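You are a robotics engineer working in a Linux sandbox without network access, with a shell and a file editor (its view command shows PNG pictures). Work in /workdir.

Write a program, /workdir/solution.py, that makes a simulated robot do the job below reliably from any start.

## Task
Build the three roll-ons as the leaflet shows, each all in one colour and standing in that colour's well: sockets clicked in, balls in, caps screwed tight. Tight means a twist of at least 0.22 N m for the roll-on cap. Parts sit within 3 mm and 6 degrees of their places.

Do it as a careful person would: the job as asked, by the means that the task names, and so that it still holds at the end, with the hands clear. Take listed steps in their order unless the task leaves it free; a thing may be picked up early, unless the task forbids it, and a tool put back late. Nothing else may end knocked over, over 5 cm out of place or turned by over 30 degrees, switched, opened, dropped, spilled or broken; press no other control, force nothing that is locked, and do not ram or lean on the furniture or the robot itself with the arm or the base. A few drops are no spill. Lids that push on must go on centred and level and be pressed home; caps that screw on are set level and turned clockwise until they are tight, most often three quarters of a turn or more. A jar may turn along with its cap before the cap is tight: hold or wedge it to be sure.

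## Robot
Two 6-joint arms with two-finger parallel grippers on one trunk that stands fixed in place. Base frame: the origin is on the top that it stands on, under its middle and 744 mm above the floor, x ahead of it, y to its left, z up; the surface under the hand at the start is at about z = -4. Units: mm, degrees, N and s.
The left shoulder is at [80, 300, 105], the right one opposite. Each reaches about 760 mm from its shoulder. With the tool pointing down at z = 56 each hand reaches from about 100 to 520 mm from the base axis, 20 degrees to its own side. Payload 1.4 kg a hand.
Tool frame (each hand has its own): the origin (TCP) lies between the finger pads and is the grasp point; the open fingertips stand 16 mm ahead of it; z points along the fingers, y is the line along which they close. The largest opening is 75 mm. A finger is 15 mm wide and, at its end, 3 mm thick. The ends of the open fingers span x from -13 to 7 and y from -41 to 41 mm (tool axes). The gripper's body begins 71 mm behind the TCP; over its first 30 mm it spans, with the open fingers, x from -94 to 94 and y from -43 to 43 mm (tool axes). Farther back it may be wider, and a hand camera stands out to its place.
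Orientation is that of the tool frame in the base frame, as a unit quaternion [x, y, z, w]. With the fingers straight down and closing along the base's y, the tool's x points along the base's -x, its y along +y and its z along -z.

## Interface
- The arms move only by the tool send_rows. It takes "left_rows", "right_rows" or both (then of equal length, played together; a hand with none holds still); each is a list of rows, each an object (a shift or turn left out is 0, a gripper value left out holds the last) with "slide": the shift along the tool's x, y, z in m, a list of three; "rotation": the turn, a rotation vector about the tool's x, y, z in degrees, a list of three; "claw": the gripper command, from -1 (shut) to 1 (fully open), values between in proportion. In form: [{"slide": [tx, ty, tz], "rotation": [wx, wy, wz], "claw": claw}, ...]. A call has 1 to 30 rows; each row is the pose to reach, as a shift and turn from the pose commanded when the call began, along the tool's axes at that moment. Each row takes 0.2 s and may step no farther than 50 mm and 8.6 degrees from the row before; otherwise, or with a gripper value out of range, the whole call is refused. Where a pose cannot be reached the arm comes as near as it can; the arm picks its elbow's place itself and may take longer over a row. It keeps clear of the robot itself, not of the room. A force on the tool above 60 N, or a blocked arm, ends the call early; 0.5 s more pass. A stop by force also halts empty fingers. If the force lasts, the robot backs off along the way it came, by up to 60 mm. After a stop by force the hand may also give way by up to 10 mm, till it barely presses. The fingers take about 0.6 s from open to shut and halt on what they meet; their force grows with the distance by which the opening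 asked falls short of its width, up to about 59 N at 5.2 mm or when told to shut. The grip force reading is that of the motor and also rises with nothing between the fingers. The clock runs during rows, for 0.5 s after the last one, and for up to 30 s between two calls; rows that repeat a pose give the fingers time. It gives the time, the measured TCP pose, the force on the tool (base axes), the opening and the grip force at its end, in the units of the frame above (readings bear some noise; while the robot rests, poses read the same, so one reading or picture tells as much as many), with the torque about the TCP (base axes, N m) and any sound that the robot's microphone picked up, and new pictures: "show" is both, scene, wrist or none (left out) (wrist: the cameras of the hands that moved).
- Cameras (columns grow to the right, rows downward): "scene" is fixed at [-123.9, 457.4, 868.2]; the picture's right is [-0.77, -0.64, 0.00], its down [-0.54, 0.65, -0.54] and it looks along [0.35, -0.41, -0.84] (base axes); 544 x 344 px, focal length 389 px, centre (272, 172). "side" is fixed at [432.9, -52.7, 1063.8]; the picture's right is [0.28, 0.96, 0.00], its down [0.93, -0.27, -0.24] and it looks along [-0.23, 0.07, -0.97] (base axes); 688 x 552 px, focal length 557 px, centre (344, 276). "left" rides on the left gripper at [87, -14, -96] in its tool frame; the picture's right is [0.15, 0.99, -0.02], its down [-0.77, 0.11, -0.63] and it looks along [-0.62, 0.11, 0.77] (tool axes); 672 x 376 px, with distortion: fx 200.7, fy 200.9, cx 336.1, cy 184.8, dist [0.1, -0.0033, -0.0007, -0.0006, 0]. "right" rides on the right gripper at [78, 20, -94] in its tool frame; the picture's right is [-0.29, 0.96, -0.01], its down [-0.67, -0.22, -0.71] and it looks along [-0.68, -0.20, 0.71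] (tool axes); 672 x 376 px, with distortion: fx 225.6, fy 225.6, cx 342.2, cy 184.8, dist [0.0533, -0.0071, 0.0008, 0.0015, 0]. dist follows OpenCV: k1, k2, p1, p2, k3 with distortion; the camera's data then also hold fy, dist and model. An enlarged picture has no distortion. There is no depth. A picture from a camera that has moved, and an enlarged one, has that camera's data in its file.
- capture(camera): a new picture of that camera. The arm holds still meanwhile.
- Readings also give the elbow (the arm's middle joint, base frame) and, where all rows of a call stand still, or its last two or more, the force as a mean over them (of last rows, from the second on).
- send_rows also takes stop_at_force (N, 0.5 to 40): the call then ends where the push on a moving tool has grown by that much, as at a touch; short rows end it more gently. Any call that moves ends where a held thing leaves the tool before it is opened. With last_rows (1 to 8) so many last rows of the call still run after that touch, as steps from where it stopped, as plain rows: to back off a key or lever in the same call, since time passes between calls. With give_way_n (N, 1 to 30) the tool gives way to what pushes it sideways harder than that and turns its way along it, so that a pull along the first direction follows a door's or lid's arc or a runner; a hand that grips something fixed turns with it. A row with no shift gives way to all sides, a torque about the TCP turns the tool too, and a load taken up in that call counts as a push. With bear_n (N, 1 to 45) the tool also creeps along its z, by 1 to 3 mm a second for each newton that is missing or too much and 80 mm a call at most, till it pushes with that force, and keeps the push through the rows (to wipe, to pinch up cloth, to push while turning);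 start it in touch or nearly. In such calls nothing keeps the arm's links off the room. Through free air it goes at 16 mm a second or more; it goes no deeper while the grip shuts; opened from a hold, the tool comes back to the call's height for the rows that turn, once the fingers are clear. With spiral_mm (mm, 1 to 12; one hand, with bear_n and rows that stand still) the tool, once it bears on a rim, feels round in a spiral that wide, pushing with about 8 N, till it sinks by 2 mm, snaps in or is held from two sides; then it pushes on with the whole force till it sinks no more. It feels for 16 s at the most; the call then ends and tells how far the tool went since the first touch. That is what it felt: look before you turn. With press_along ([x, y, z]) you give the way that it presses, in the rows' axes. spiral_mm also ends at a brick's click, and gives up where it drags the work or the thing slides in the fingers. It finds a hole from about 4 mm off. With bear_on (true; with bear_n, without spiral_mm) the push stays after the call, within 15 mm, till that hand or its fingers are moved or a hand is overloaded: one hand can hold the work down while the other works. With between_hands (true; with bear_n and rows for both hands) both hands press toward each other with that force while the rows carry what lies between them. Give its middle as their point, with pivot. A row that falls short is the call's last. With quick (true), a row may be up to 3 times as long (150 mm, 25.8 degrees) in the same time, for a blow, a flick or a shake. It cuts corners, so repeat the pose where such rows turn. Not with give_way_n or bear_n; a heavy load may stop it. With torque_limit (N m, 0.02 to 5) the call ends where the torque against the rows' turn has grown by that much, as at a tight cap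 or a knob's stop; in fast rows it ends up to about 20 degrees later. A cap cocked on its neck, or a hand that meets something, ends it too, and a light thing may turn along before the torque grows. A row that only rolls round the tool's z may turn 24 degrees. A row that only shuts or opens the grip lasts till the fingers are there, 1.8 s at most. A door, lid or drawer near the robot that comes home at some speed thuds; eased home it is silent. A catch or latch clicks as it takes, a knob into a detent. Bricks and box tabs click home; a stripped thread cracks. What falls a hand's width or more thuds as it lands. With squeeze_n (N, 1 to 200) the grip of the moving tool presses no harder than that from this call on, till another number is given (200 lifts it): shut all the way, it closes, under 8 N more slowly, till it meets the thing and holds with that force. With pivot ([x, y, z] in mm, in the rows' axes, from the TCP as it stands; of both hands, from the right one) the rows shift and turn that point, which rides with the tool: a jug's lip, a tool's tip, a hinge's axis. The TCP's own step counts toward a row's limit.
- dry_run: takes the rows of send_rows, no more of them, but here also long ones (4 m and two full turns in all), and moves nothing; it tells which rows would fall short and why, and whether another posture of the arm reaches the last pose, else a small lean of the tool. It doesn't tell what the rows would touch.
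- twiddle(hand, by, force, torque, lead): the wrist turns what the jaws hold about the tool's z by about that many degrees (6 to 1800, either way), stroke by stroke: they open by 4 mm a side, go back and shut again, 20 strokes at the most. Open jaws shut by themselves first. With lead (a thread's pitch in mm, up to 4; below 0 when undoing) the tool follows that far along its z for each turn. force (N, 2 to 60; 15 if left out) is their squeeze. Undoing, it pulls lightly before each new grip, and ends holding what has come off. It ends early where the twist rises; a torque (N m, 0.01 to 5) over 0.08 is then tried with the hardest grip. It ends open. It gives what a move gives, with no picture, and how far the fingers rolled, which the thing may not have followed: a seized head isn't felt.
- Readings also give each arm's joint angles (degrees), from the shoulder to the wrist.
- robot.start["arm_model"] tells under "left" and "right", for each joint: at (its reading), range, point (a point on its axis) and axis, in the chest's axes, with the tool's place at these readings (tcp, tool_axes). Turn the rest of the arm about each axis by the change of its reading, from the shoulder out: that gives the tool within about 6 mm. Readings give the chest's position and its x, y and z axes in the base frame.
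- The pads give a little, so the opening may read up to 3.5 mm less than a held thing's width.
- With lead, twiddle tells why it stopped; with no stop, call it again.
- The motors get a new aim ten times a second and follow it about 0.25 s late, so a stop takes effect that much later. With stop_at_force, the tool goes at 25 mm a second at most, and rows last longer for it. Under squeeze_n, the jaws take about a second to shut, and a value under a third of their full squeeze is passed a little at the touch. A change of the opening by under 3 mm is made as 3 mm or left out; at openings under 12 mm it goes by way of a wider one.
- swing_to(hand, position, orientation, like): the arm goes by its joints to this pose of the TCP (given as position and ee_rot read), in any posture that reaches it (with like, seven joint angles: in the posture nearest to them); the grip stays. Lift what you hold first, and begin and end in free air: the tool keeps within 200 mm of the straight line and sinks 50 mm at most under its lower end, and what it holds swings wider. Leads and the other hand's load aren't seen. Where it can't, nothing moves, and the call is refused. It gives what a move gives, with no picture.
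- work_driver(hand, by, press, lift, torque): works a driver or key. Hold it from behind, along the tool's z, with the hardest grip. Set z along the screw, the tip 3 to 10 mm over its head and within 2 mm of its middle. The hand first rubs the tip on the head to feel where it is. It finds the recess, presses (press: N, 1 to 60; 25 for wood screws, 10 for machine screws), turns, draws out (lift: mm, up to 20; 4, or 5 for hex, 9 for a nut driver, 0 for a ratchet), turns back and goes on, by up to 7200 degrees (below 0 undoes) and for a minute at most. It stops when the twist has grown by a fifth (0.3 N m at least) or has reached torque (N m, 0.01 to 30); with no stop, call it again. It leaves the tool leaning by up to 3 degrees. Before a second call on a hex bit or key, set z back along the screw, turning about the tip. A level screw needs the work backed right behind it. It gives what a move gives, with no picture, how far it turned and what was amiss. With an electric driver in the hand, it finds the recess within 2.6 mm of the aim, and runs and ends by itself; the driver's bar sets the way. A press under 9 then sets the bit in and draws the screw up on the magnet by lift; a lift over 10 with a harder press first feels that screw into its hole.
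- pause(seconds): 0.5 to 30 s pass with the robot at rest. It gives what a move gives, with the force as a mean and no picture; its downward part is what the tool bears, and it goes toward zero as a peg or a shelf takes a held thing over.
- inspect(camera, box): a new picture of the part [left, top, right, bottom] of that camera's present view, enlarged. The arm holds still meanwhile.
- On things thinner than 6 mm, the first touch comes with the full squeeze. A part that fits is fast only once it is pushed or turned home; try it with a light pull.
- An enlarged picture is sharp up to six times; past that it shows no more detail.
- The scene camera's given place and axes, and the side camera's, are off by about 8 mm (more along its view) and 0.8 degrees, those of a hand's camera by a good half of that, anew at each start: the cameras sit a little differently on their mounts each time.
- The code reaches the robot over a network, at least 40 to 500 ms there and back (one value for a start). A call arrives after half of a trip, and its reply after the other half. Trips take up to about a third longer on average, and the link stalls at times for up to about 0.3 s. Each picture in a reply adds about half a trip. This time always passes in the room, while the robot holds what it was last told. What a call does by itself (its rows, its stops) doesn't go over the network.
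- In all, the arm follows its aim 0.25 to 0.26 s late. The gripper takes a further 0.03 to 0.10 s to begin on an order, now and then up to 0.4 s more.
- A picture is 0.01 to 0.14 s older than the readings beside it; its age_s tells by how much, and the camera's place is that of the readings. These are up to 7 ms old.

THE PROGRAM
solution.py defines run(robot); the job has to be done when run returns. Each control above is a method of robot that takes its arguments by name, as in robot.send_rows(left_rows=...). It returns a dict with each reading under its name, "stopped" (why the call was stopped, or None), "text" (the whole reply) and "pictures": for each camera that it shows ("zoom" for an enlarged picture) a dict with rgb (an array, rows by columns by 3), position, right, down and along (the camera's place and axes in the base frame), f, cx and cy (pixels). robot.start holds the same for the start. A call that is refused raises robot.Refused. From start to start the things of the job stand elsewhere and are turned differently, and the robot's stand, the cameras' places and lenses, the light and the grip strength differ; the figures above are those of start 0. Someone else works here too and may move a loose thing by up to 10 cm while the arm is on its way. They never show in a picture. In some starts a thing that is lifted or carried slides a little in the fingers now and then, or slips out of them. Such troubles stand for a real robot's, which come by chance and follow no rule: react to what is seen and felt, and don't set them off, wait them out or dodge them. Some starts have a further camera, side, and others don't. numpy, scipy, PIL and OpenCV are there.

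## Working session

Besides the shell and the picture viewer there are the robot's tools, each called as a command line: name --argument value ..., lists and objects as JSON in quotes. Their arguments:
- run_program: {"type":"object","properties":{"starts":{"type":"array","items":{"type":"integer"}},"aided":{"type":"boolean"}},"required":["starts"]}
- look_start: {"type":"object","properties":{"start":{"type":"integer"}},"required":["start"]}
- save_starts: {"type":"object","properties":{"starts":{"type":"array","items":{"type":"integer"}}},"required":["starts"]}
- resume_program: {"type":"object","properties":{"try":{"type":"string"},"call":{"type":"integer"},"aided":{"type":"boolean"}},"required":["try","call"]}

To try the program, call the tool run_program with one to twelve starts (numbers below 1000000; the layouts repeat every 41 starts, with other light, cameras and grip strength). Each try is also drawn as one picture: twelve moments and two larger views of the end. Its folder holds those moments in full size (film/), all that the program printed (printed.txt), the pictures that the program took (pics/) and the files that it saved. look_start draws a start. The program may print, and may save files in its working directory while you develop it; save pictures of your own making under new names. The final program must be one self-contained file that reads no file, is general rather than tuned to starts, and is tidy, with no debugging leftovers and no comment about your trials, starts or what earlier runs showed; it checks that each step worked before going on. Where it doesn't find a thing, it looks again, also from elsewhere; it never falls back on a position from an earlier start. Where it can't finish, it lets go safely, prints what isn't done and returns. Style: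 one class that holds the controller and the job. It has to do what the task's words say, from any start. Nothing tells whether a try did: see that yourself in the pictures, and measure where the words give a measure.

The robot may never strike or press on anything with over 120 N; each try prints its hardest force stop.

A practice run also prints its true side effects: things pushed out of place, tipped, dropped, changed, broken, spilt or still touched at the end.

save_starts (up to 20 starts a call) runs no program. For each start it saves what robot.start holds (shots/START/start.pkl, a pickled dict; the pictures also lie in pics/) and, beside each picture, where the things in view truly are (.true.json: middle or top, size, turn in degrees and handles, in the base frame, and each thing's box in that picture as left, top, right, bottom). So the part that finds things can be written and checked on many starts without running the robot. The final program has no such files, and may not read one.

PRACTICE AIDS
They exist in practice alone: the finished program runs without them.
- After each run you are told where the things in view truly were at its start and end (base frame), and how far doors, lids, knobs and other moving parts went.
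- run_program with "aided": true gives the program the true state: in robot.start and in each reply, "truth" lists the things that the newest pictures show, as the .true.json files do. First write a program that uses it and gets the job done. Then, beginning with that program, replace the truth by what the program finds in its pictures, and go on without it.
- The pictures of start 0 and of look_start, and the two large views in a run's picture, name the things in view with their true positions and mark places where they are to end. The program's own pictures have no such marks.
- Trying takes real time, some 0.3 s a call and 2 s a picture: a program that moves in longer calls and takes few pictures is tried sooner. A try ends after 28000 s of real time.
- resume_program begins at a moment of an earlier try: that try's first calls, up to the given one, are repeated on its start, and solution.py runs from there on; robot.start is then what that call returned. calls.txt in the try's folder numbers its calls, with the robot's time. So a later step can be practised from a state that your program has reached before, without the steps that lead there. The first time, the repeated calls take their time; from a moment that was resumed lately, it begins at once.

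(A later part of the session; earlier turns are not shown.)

View /workdir/tmp/a.png

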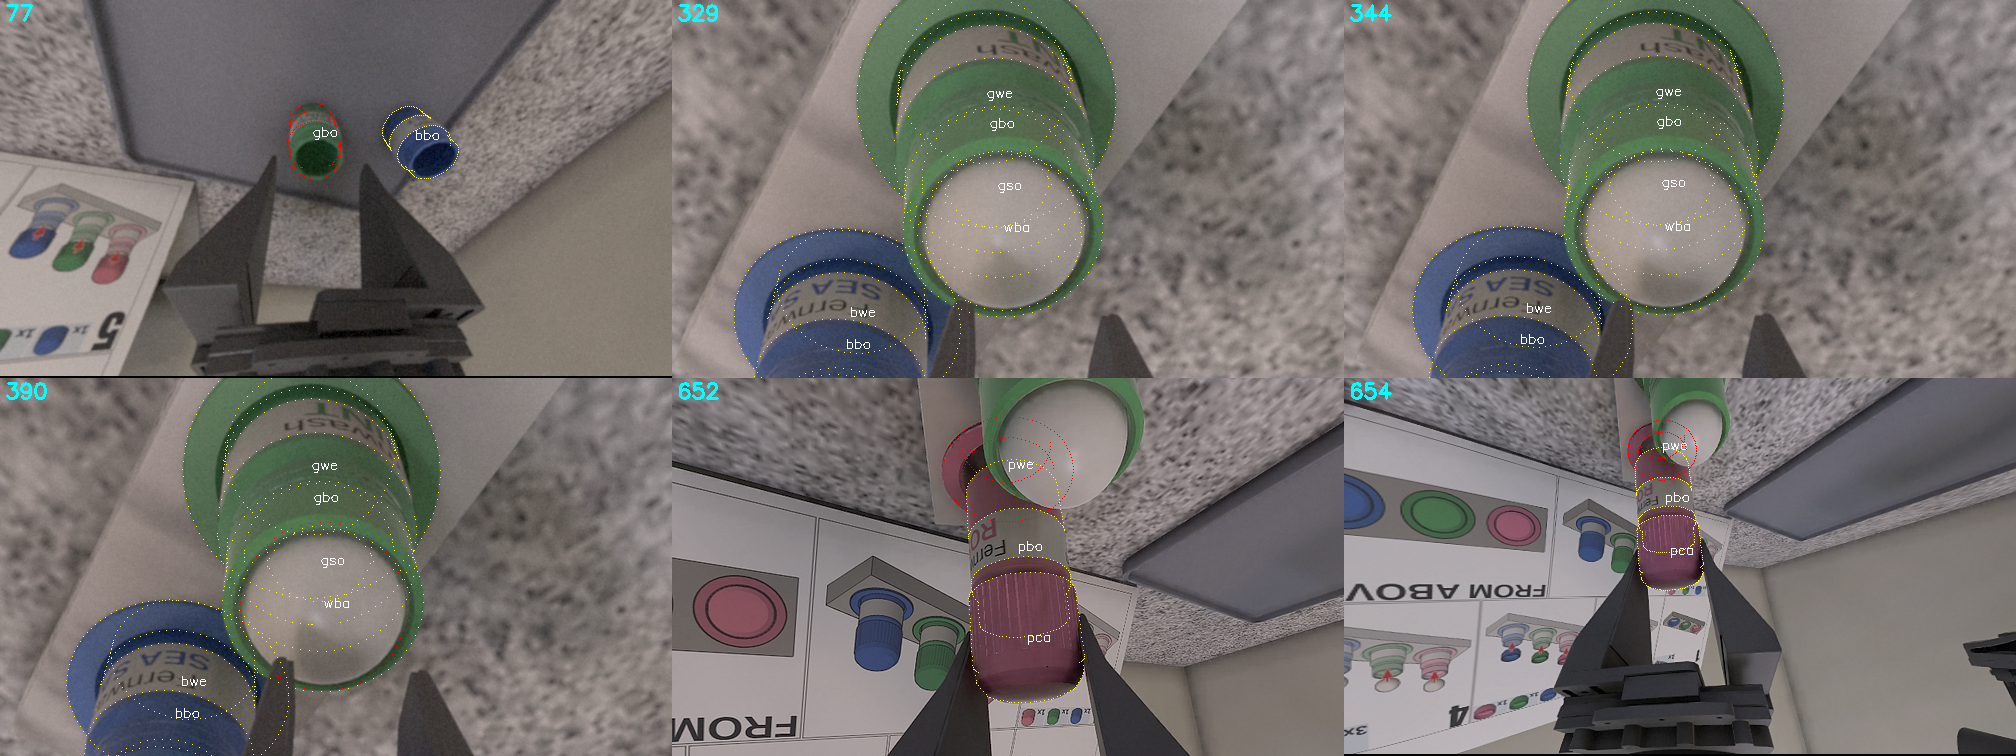

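```bash
cd /workdir && wc -l src/*.py && cat src/a_head.py
```

```text
  180 src/a_head.py
  391 src/b_arm.py
  403 src/c_see.py
  585 src/d_job.py
   82 src/dev.py
    3 src/e_run.py
    2 src/m0.py
   22 src/m1.py
    3 src/m2.py
   31 src/m3.py
   27 src/m4.py
   26 src/m5.py
   25 src/m6.py
   33 src/m7.py
 1813 total
"""Builds three roll-ons in the leaflet's order: bottles, sockets, balls, caps.

The hand cameras match the parts' outlines to their known shapes. One Kalman filter holds the
parts' places, their common size and each arm's error, so every picture also calibrates the arm.
The arms are driven joint by joint, with offsets for friction and for the force that is wanted.
Lengths are in mm, angles in radians, forces in N and torques in N m.
"""
from collections import Counter
from itertools import product
from types import SimpleNamespace as Record

import cv2
import numpy as np
from numpy.linalg import inv, norm
from scipy.spatial.transform import Rotation

DEG = np.pi / 180
UP = np.array([0.0, 0.0, 1.0])
JOINTS = [0, 1, 3, 4, 5, 6]
STIFFNESS = np.array([80.0, 80.0, 80.0, 10.0, 10.0, 10.0])
DRAG = np.array([0.25, 0.7, 0.6, 0.5, 0.35, 0.45]) * DEG
COLOURS = ("pink", "green", "blue")
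TRAY_FLOOR = 4.3
PITCH = 4.0
TIGHT = 0.42
BEST_MERIT = 34
ROLLS = np.arange(105, -106, -15) * DEG

# Half sections at size 1: radius, height, and whether the face up to the next corner is coloured.
SHAPES = {
    "well": np.array([(39, 27.2, 0), (33.8, 27.2, 1), (33.8, 29, 1), (25.3, 29, 1), (23.85, 27.5, 1),
                      (23.85, 8.4, 0), (0, 8.4, 0)]),
    "bottle": np.array([(0, 0, 1), (22.6, 0, 1), (23.2, 0.5, 1), (23.5, 26, 0), (23.5, 49.5, 1),
                        (23.25, 52.8, 1), (20.8, 56.9, 1), (20.7, 69, 1), (20.4, 69.4, 1),
                        (0, 69.4, 1)]),
    "socket": np.array([(11.9, 0, 1), (16.2, 0, 1), (16.85, 0.65, 1), (16.85, 8.2, 1),
                        (20.35, 8.2, 1), (20.55, 24.8, 1), (20.1, 25.3, 1), (17.6, 25.3, 1),
                        (17.6, 17.5, 1), (11.9, 11, 1), (11.9, 0, 1), (12, 0, 1)]),
    "ball": np.array([(17 * np.sin(a), 17 - 17 * np.cos(a), 1) for a in np.linspace(0, np.pi, 17)]),
    "cap": np.array([(0, 0, 1), (24.9, 0, 1), (24.8, 31.8, 1), (23.8, 32.4, 1), (23.65, 38.7, 1),
                     (19.5, 44.4, 1), (11, 47.5, 1), (0, 48, 1)]),
}
RADIUS = {kind: shape[shape[:, 2] > 0, 0].max() for kind, shape in SHAPES.items()}
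HEIGHT = {kind: shape[:, 1].max() for kind, shape in SHAPES.items()}

# For each part: what takes it; the height of its foot there when home, when loosely set and when
# just clear, and how well it must be centred; the height at which it is gripped, how far ahead of
# the TCP that is, and the squeeze; the hardest push and the turn that it gets in that grip.
FITS = {
    "bottle": Record(on="well", seat=8.8, rest=8.8, mouth=29.0, within=0.9,
                     grip=43.0, ahead=4.0, squeeze=40, push=0, sweep=0),
    "socket": Record(on="bottle", seat=61.3, rest=67.0, mouth=69.4, within=0.7,
                     grip=19.0, ahead=9.0, squeeze=55, push=54, sweep=0),
    "ball": Record(on="socket", seat=5.0, rest=11.2, mouth=25.0, within=1.5,
                   grip=17.0, ahead=10.0, squeeze=20, push=0, sweep=0),
    "cap": Record(on="bottle", seat=57.0, rest=64.7, mouth=87.0, within=0.9,
                  grip=29.0, ahead=4.0, squeeze=40, push=12, sweep=60 * DEG),
}


def unit(v):
    return v / np.maximum(norm(v, axis=-1, keepdims=True), 1e-12)


def turn(vector):
    return cv2.Rodrigues(np.array(vector, float))[0]


def turn_vector(matrix):
    return Rotation.from_matrix(matrix).as_rotvec()


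def turn_between(a, b):
    """The smallest turn that takes the unit vector a to b."""
    axis = np.cross(a, b)
    return turn(unit(axis) * np.arctan2(norm(axis), a @ b))


def pose(rotation=np.eye(3), place=(0, 0, 0)):
    out = np.eye(4)
    out[:3, :3], out[:3, 3] = rotation, place
    return out


def raised(frame, height):
    return pose(place=UP * height) @ frame


def backed(tool, distance):
    return tool @ pose(place=-UP * distance)


def screwed(tool, frame, angle, lead):
    """A pose turned about a frame's z, and moved along it by lead for each turn."""
    return frame @ pose(turn(UP * angle), UP * lead * angle / (2 * np.pi)) @ inv(frame) @ tool


def carry(frame, points):
    return np.asarray(points) @ frame[:3, :3].T + frame[:3, 3]


def screws(axes, points):
    """Columns of (shift at the origin, turn) for unit turns about the given lines."""
    return np.vstack([np.cross(points, axes).T, axes.T])


def misses(sights, planes):
    """The angles by which lines of sight miss planes, and their change with the lines' ends."""
    far = norm(sights, axis=1, keepdims=True)
    angles = (sights * planes).sum(1, keepdims=True) / far
    return angles[:, 0], (planes - angles * sights / far) / far


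def revolve(section, angles):
    radius, height = np.transpose(section)
    return np.c_[radius * np.cos(angles), radius * np.sin(angles), height + 0 * angles]


def outline(shape, eye, step):
    """Points, tangents and outward directions where a shape's colour ends, seen from eye."""
    edges = np.diff(shape[:, :2], axis=0)
    along = unit(edges)
    normal = np.c_[along[:, 1], -along[:, 0]]
    off, bearing = max(np.hypot(eye[0], eye[1]), 1e-6), np.arctan2(eye[1], eye[0])
    found = []
    for j, (radius, height, coloured) in enumerate(shape[:-1]):
        count = int(round(norm(edges[j]) / step))
        if coloured and count and normal[j, 0] > 1e-3:
            limb = (radius - normal[j, 1] * (eye[2] - height) / normal[j, 0]) / off
            if abs(limb) < 1:
                section = shape[j, :2] + np.outer((np.arange(count) + 0.5) / count, edges[j])
                for side in (-1, 1):
                    angles = np.full(count, bearing + side * np.arccos(limb))
                    found.append([revolve(v, angles) for v in (section, along[j], normal[j])])
        if j == 0:
            continue
        angles = np.arange(0, 2 * np.pi, step / radius)
        before, after = (n[0] * (off * np.cos(angles - bearing) - radius) + n[1] * (eye[2] - height)
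                         > 0 for n in normal[j - 1:j + 1])
        if coloured != shape[j - 1, 2]:
            angles, outward = angles[before & after], -along[j - 1] if coloured else along[j]
        elif coloured and along[j - 1] @ normal[j] > 0:
            angles, outward = angles[before != after], normal[j - 1] + normal[j]
        else:
            continue
        found.append([revolve(shape[j, :2], angles), revolve((1, 0), angles + np.pi / 2),
                      revolve(outward, angles)])
    return [np.vstack(column) for column in zip(*found)]


def first_hit(shape, eye, rays):
    """For each ray, the distance to a shape and whether the face that it meets is coloured."""
    (r0, z0, coloured), (r1, z1, _) = shape[:-1].T[:, :, None], shape[1:].T[:, :, None]
    z1 = np.where(z1 == z0, z0 + 0.02, z1)
    slope = (r1 - r0) / (z1 - z0)
    radius = r0 + slope * (eye[2] - z0)
    a = (rays[:, :2] ** 2).sum(1) - (slope * rays[:, 2]) ** 2
    b = rays[:, :2] @ eye[:2] - radius * slope * rays[:, 2]
    with np.errstate(all="ignore"):
        root = np.sqrt(b * b - a * (eye[:2] @ eye[:2] - radius ** 2))
        far = np.array([-b - root, -b + root]) / a
        height = eye[2] + far * rays[:, 2]
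        far = np.where((far > 0) & ((height - z0) * (height - z1) <= 0), far, np.inf).min(0)
    return far.min(0), coloured[far.argmin(0), 0] > 0


def hand_blocks(opening):
    """The fingers and the gripper's body as blocks of eight corners in the tool frame."""
    levels = [(16, -6, 5, 3), (0, -19, 7, 8), (-20, -38, 8, 15), (-44, -68, 9, 25),
              (-55, -94, 10, 27), (-71, -94, 10, 27)]
    blocks = []
    for side in (-1, 1):
        rings = [[(x, side * (opening / 2 + y), z) for x in (back, front) for y in (0, thick)]
                 for z, back, front, thick in levels]
        blocks += [a + b for a, b in zip(rings, rings[1:])]
    for xs, half, zs in (((-94, 10), 46, (-62, -100)), ((-78, -12), 33, (-100, -170))):
        blocks.append([(x, y, z) for z in zs for x in xs for y in (-half, half)])
    return np.array(blocks, float)
```

```bash
cd /workdir && cat src/b_arm.py
```

```text
class RollOnJob:
    """Controller and job. A step that goes wrong raises RuntimeError and is tried again."""

    def __init__(self, robot):
        self.robot = robot
        self.state, self.cover = np.zeros(0), np.zeros((0, 0))
        self.size_at = self.unknowns([0.07], [0.94])[0]
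        self.table_at = self.unknowns([6.0], [-4.0])[0]
        self.arms = [self.make_arm(name) for name in ("left", "right")]
        self.parts = [self.make_part(kind, "white" if kind == "ball" else colour)
                      for kind in SHAPES for colour in COLOURS]
        self.heard, self.vacant = "", []
        self.read(robot.start)
        for arm in self.arms:
            arm.aim = self.forward(arm, arm.q)[0]
            arm.view = self.make_view(robot.start["pictures"][arm.name])
            arm.mount = inv(arm.aim) @ arm.view.pose
            tool, moves = self.frame(arm)
            rows = moves[:3] + np.cross(moves[3:].T, tool[:3, 3]).T
            self.state, self.cover = self.weigh(self.state, rows / 5, np.zeros(3))

    # ---- What is known about the arms and the parts ----

    def unknowns(self, spreads, values=0.0):
        """Adds unknowns to the filter and returns their indices."""
        count, new = len(self.state), len(spreads)
        self.state = np.r_[self.state, np.zeros(new) + values]
        self.cover = np.diag(np.r_[np.diag(self.cover), np.square(spreads)])
        return count + np.arange(new)

    def forget(self, at, spreads, values=0.0):
        self.state[at] = values
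        self.cover[at, :] = self.cover[:, at] = 0
        self.doubt(at, spreads)

    def doubt(self, at, spreads):
        self.cover[at, at] += np.square(spreads)

    def weigh(self, prior, rows, errors):
        """One step of the iterated filter, for errors and their rows in units of their noise."""
        weight = rows.T @ rows
        cover = np.linalg.solve(np.eye(len(prior)) + self.cover @ weight, self.cover)
        cover = (cover + cover.T) / 2
        return prior + cover @ (weight @ (self.state - prior) - rows.T @ errors), cover

    def pin(self, at, noise, values=0.0):
        """Weighs in that some unknowns have the given values."""
        rows = np.eye(len(self.state))[at] / np.c_[noise]
        self.state, self.cover = self.weigh(self.state, rows, (self.state[at] - values) / noise)

    @property
    def size(self):
        return self.state[self.size_at]

    @property
    def table(self):
        return self.state[self.table_at]

    def make_arm(self, name):
        model, chest = self.robot.start["arm_model"][name], self.robot.start["chest position"]
        axes = Rotation.from_matrix(np.transpose(model["tool_axes"])).as_matrix()
        arm = Record(name=name, zero=np.array(model["at"])[JOINTS] * DEG,
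                     limits=np.array(model["range"])[JOINTS].T * DEG,
                     points=np.array(model["point"])[JOINTS] + chest,
                     axes=unit(np.array(model["axis"])[JOINTS]),
                     tool=pose(axes, np.add(model["tcp"], chest)),
                     bias=np.zeros(6), drag=DRAG.copy(), way=np.zeros(6), play=np.zeros(6))
        square = np.array([0, 20, 80, 80, 90, 0]) * DEG
        arm.tool, arm.axes, arm.points = self.forward(arm, square)
        arm.zero = square
        arm.side = np.sign(arm.points[0, 1])
        arm.speckles, arm.wall = [], np.array([0, arm.side, 0, np.inf])
        arm.base_at = self.unknowns([15, 15, 8, 0.8 * DEG, 0.8 * DEG, 0])
        # Each joint's error: constant, by weight, by angle and by the side of its play.
        arm.joints_at = self.unknowns(DEG * np.r_[0.6, 1, 1, 4, 3, 4, 0, 0.2, 0.3, 0.5, 0.5, 0.3,
                                                  [0.4] * 6, [0.12] * 6]).reshape(4, 6)
        arm.rest_at = self.unknowns([0] * 6)
        arm.mount_at = self.unknowns([4, 4, 7] + [0.5 * DEG] * 3)
        return arm

    def make_part(self, kind, colour):
        """A part is on nothing (not found), on "table", on an arm or on another part."""
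        return Record(kind=kind, colour=colour, number=len(self.state), on=None, lie=np.eye(3),
                      seen=False, first_eye=None, last_place=None, plan=None, threaded=False,
                      home=False, at=self.unknowns([0] * 6))

    def part(self, kind, colour):
        return next(p for p in self.parts if p.kind == kind and p.colour == colour)

    def held(self, arm):
        return next((p for p in self.parts if p.on is arm), None)

    def stack(self, part):
        """A part and all that sits on it, but for what a cap covers."""
        above = [p for p in self.parts if p.on is part]
        return [part] + (self.stack(above[-1]) if above else [])

    def placed(self, *bases):
        """The parts on the table and in the hands, or on some of these."""
        return [p for root in self.parts if root.on in (bases or ("table", *self.arms))
                for p in self.stack(root)]

    def shifted(self, frame, moves, at):
        """A frame moved by six of the unknowns, and how it moves with all of them."""
        out = frame @ pose(turn(self.state[at[3:]]), self.state[at[:3]])
        moves[:3, at[:3]] += frame[:3, :3]
        moves[:, at[3:]] += screws(frame[:3, :3].T, out[:3, 3])
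        return out, moves

    def frame(self, thing, q=None):
        """The true pose of a tool or a part, and how it moves with the unknowns."""
        if thing not in self.arms:
            frame, moves = self.shifted(*self.seat(thing.kind, thing.on), thing.at)
            return frame @ pose(thing.lie), moves
        q = thing.q if q is None else q
        tool, axes, points = self.forward(thing, q)
        middles = np.array([points[0], (points[1] + points[2]) / 2, (points[2] + points[3]) / 2,
                            points[4], points[5], carry(tool, (-40, 0, -100))])
        weights = np.triu(np.tile([0, 14, 10, 4.5, 4, 7], (6, 1))) / 1000
        levers = weights @ middles - weights.sum(1)[:, None] * points
        causes = np.array([np.ones(6), np.cross(levers, axes)[:, 2], q - thing.zero, thing.play])
        base, moves = self.shifted(pose(place=points[0]), np.zeros((6, len(self.state))),
                                   thing.base_at)
        base = base @ pose(place=-points[0])
        tool, axes, points = self.forward(thing, q + (causes * self.state[thing.joints_at]).sum(0))
        moves[:, thing.joints_at] = screws(axes @ base[:3, :3].T,
                                           carry(base, points))[:, None] * causes
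        return self.shifted(base @ tool, moves, thing.rest_at)

    def seat(self, kind, on):
        """The pose from which a part's place counts, and how it moves with the unknowns."""
        if on in self.arms:
            return self.frame(on)
        if on == "table":
            moves = np.zeros((6, len(self.state)))
            moves[2, self.table_at] = 1
            return pose(place=UP * self.table), moves
        frame, moves = self.frame(on)
        moves[:3, self.size_at] += frame[:3, 2] * FITS[kind].seat
        return frame @ pose(place=UP * FITS[kind].seat * self.size), moves

    def camera(self, arm, q=None):
        tool, moves = self.frame(arm, q)
        return self.shifted(tool @ arm.mount, moves, arm.mount_at)

    def where(self, thing, q=None):
        return self.frame(thing, q)[0]

    def middle(self, part):
        return carry(self.where(part), UP * HEIGHT[part.kind] * self.size / 2)

    def put(self, part, on, frame, spreads, tilt):
        """Notes that a part is now on something else, at about the given pose."""
        if part.kind == "ball":
            centre = UP * RADIUS["ball"] * self.size
            frame, tilt = pose(place=carry(frame, centre) - centre), 0
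        local = inv(self.seat(part.kind, on)[0]) @ frame
        part.on, part.lie = on, local[:3, :3]
        self.forget(part.at, np.r_[spreads, [tilt * DEG] * 3], np.r_[local[:3, 3], 0, 0, 0])

    # ---- Kinematics ----

    @staticmethod
    def forward(arm, q):
        """The tool's pose and the joints' axes and points, as the motors have them."""
        chain, axes, points = np.eye(4), [], []
        for axis, point, angle in zip(arm.axes, arm.points, q - arm.zero):
            axes.append(chain[:3, :3] @ axis)
            points.append(carry(chain, point))
            rotation = turn(axis * angle)
            chain = chain @ pose(rotation, point - rotation @ point)
        return chain @ arm.tool, np.array(axes), np.array(points)

    @staticmethod
    def backward(arm, goal):
        """The joint angles for a pose as the motors have it, or None if it is too far."""
        wrist = np.r_[arm.points[5, :2], arm.points[4, 2]]
        motion = goal @ inv(arm.tool)
        x, y, z = carry(motion, wrist) - arm.points[0]
        swing = np.arctan2(y, x)
        rest = turn(-swing * UP) @ motion[:3, :3]
        pitch, roll = np.arctan2(rest[0, 2], rest[2, 2]), np.arctan2(rest[1, 0], rest[1, 1])
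        base, shoulder, elbow, fourth, wrist = (p[2] + 1j * p[0] for p in (*arm.points[:4], wrist))
        span = base + z + 1j * np.hypot(x, y) - (wrist - fourth) * np.exp(1j * pitch) - shoulder
        upper, fore = elbow - shoulder, fourth - elbow
        bend = (abs(span) ** 2 - abs(upper) ** 2 - abs(fore) ** 2) / (2 * abs(upper * fore))
        if abs(bend) > 0.95:
            return None
        third = np.arccos(bend) - np.angle(fore / upper)
        second = np.angle(span / (upper + fore * np.exp(1j * third)))
        angles = [swing, second, third, pitch - second - third,
                  -np.arcsin(np.clip(rest[1, 2], -1, 1)), roll]
        return arm.zero + np.sign(arm.axes.sum(1)) * angles

    def solve(self, arm, goal, margin=1.5 * DEG, rounds=3):
        """The joint readings at which the tool truly has a pose, or None."""
        aim = goal
        q = self.backward(arm, aim)
        for _ in range(rounds):
            if q is not None:
                aim = aim @ inv(self.where(arm, q)) @ goal
                q = self.backward(arm, aim)
        if q is None or self.leeway(arm, q) < margin:
            return None
        return q

    @staticmethod
    def leeway(arm, q):
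        """How far the joints are from their ends and the wrist from its dead point."""
        return min((q - arm.limits[0]).min(), (arm.limits[1] - q).min(),
                   72 * DEG - abs(q[4] - 90 * DEG))

    @staticmethod
    def bearing(arm, point):
        return np.arctan2(point[1] - arm.points[0, 1], point[0] - arm.points[0, 0])

    def attitude(self, arm, point, lean, roll):
        """Fingers down, leant away from the arm's base, then turned about the vertical."""
        heading = turn(UP * (self.bearing(arm, point) + roll))
        return heading @ turn((0, -lean, 0)) @ np.diag([-1.0, 1.0, -1.0])

    def solve_near(self, arm, goal):
        """Like solve, but the tool leans outward and draws in as far as the reach demands."""
        heading = turn(UP * self.bearing(arm, goal[:3, 3]))
        for step in range(60):
            lean = turn(-heading[:, 1] * min(step, 25) * 2 * DEG)
            place = goal[:3, 3] - heading[:, 0] * max(step - 10, 0) * 4
            q = self.solve(arm, pose(lean @ goal[:3, :3], place), rounds=2)
            if q is not None:
                return q
        raise RuntimeError("a pose is out of reach")

    # ---- Moving ----

    def read(self, reply):
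        self.heard += reply["text"]
        for arm in self.arms:
            q = np.array(reply[arm.name + "_joint angles"])[JOINTS] * DEG
            tool, axes, points = self.forward(arm, q)
            rows = np.cross(axes, tool[:3, 3] - points).T
            arm.q = q + rows.T @ np.linalg.solve(rows @ rows.T + 200 ** 2 * np.eye(3),
                                                 reply[arm.name + "_position"] - tool[:3, 3])
            arm.opening = reply[arm.name + "_grip_width"]
            arm.force = np.array(reply[arm.name + "_ft_force"])
            arm.torque = np.array(reply[arm.name + "_torque"])

    def anchor(self, arm):
        """Sets the commanded pose, from which all rows count, to where the tool is."""
        arm.aim_q = np.clip(arm.q, arm.limits[0] + DEG, arm.limits[1] - DEG)
        arm.aim = self.forward(arm, arm.aim_q)[0]
        try:
            self.read(self.robot.swing_to(
                hand=arm.name, position=arm.aim[:3, 3].tolist(),
                orientation=Rotation.from_matrix(arm.aim[:3, :3]).as_quat().tolist(),
                like=np.insert(arm.q / DEG, 2, 0).tolist()))
        except self.robot.Refused:
            pass

    def divide(self, arm, path, step, angle):
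        """The joint path after its first entry, in pieces of at most step and angle."""
        tools, out = [self.forward(arm, q)[0] for q in path], []
        for a, b, here, there in zip(path, path[1:], tools, tools[1:]):
            motion = inv(here) @ there
            count = max(norm(motion[:3, 3]) / step, norm(turn_vector(motion[:3, :3])) / angle,
                        np.abs(b - a).max() / (1.3 * angle))
            out += list(np.linspace(a, b, int(count) + 2)[1:])
        return out

    def command(self, arm, aims, opening=None, **options):
        """Sends the motors through the given joint aims."""
        aims = [np.clip(q, arm.limits[0] + 0.5 * DEG, arm.limits[1] - 0.5 * DEG) for q in aims]
        aims = self.divide(arm, [arm.aim_q] + aims, 42, 7.5 * DEG)
        grip = {} if opening is None else {"claw": float(np.clip(opening / 37.5 - 1, -1, 1))}
        for first in range(0, len(aims), 30):
            rows, origin = [], inv(arm.aim)
            for q in aims[first:first + 30]:
                motion = origin @ self.forward(arm, q)[0]
                rows.append({"slide": (motion[:3, 3] / 1000).tolist(),
                             "rotation": (turn_vector(motion[:3, :3]) / DEG).tolist(), **grip})
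            reply = self.robot.send_rows(**{arm.name + "_rows": rows}, **options)
            self.read(reply)
            arm.aim_q, arm.aim = q, self.forward(arm, q)[0]
            if reply["stopped"] or "out of reach" in reply["text"]:
                self.anchor(arm)
                raise RuntimeError(reply["stopped"] or "the arm fell short")

    def follow(self, arm, path, free=True, load=None, **options):
        """Moves along a joint path, leading each joint by its friction, which free moves teach.
        A load is a point and the force to exert there."""
        start = last = arm.q
        aims = []
        for q in self.divide(arm, [start] + list(path), 32, 6 * DEG):
            arm.way = np.clip(arm.way + (q - last) / (0.05 * DEG), -1, 1)
            aims.append(q + arm.bias + arm.way * arm.drag + (self.push(arm, q, *load) if load else 0))
            last = q
        self.command(arm, aims + aims[-1:], **options)
        far = np.abs(last - start) > 2 * DEG
        arm.play = np.where(far, arm.way, np.clip(arm.play + (arm.q - start) / (0.2 * DEG), -1, 1))
        if free:
            short = np.clip(last - arm.q, -DEG, DEG)
            if far.any():
                arm.bias += 0.8 * short
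                arm.drag += 0.1 * arm.way * short + 0.1 * (DRAG - arm.drag)
            else:
                arm.bias += 0.4 * short
                arm.drag += 0.4 * arm.way * short
            arm.bias = np.clip(arm.bias, -2.5 * DEG, 2.5 * DEG)
            arm.drag = np.clip(arm.drag, 0.3 * DRAG, 2.2 * DRAG)

    def line(self, arm, goal, piece=10):
        """The joint path that takes the tool straight to a pose."""
        here = self.where(arm)
        shift, swing = goal[:3, 3] - here[:3, 3], turn_vector(goal[:3, :3] @ here[:3, :3].T)
        count = int(max(norm(shift) / piece, norm(swing) / (5.5 * DEG)))
        return [self.solve_near(arm, pose(turn(swing * t) @ here[:3, :3], here[:3, 3] + shift * t))
                for t in np.linspace(0, 1, count + 2)[1:]]

    def settle(self, arm, goal, within, tries=3):
        """Corrects the tool's pose till it is near enough; says whether it is."""
        for left in range(tries, -1, -1):
            here = self.where(arm)
            off = norm((goal[:3, 3] - here[:3, 3]) * (1, 1, 0.5))
            if off < within and norm(turn_vector(goal[:3, :3] @ here[:3, :3].T)) < DEG:
                return True
            if left:
                self.follow(arm, self.line(arm, goal))
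        return False

    def grip(self, arm, opening, **options):
        self.command(arm, [arm.aim_q] * 2, opening, **options)

    def relax(self, arm):
        """Lets the arm stop pushing on whatever it touches."""
        arm.way = np.zeros(6)
        self.command(arm, list(np.linspace(arm.aim_q, arm.q + arm.bias, 4)[1:]))

    def gap_to(self, plane, arm, q):
        """The room between a plane (normal and offset) and an arm's hand, wrist and elbow."""
        tool, (read, _, points) = self.where(arm, q), self.forward(arm, q)
        hand = carry(tool, self.hand_points(arm, 70)) @ plane[:3]
        joints = carry(tool @ inv(read), points[2:]) @ plane[:3] + 55
        return plane[3] - max(hand.max(), joints.max())

    def shun_wall(self, arm, q):
        """The joint angles q, swung inward as far as the wall demands."""
        for _ in range(40):
            if self.gap_to(arm.wall, arm, q) > 20:
                break
            q = q - np.eye(6)[0] * arm.side * arm.axes[0, 2] * 2 * DEG
        return q

    def climb(self, arm, q, floor):
        """The joint path from q straight up till the hand and its load are above a height."""
        tool, body, path = self.where(arm, q), self.hand_points(arm, 75, self.held(arm)), [q]
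        for height in range(12, 240, 12):
            if carry(self.where(arm, path[-1]), body)[:, 2].min() >= floor:
                break
            path.append(self.solve_near(arm, raised(tool, height)))
        return path[:-1:2] + path[-1:]

    def travel(self, arm, q, opening=None):
        """Goes up, across above all the parts, and down to the joint angles q."""
        tops = [self.middle(p)[2] + HEIGHT[p.kind] * self.size / 2 for p in self.placed("table")]
        floor = max(tops + [self.table + 78]) + 14
        body = self.hand_points(arm, 75, self.held(arm))
        for more in (0, 10, 20, 40):
            out, back = self.climb(arm, arm.q, floor + more), self.climb(arm, q, floor + more)
            count = int(np.abs(back[-1] - out[-1]).max() / (7.5 * DEG)) + 2
            across = [self.shun_wall(arm, mid) for mid in np.linspace(out[-1], back[-1], count)[1:-1]]
            if all(carry(self.where(arm, mid), body)[:, 2].min() > floor - 4 for mid in across):
                break
        if opening is not None and abs(opening - arm.opening) > 3:
            if len(out) > 1:
                self.follow(arm, out[1:])
            out = []
            self.grip(arm, opening)
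        self.follow(arm, out[1:] + across + back[::-1])

    def park(self, arm):
        """Draws an arm back and turns it away from the holder."""
        wells = [self.middle(p) for p in self.parts if p.kind == "well" and p.on]
        away = max([arm.side * self.bearing(arm, well) + 45 * DEG for well in wells] + [0])
        q = self.lookout(arm, arm.side * away, 160)
        if np.abs(q - arm.q).max() > 8 * DEG:
            self.travel(arm, q)

    def lookout(self, arm, bearing, distance, lean=0.0, roll=0.0, height=155):
        place = np.r_[arm.points[0, :2], self.table] + turn(UP * bearing) @ (distance, 0, height)
        goal = pose(self.attitude(arm, place, lean, roll), place)
        return self.shun_wall(arm, self.solve_near(arm, goal))
```

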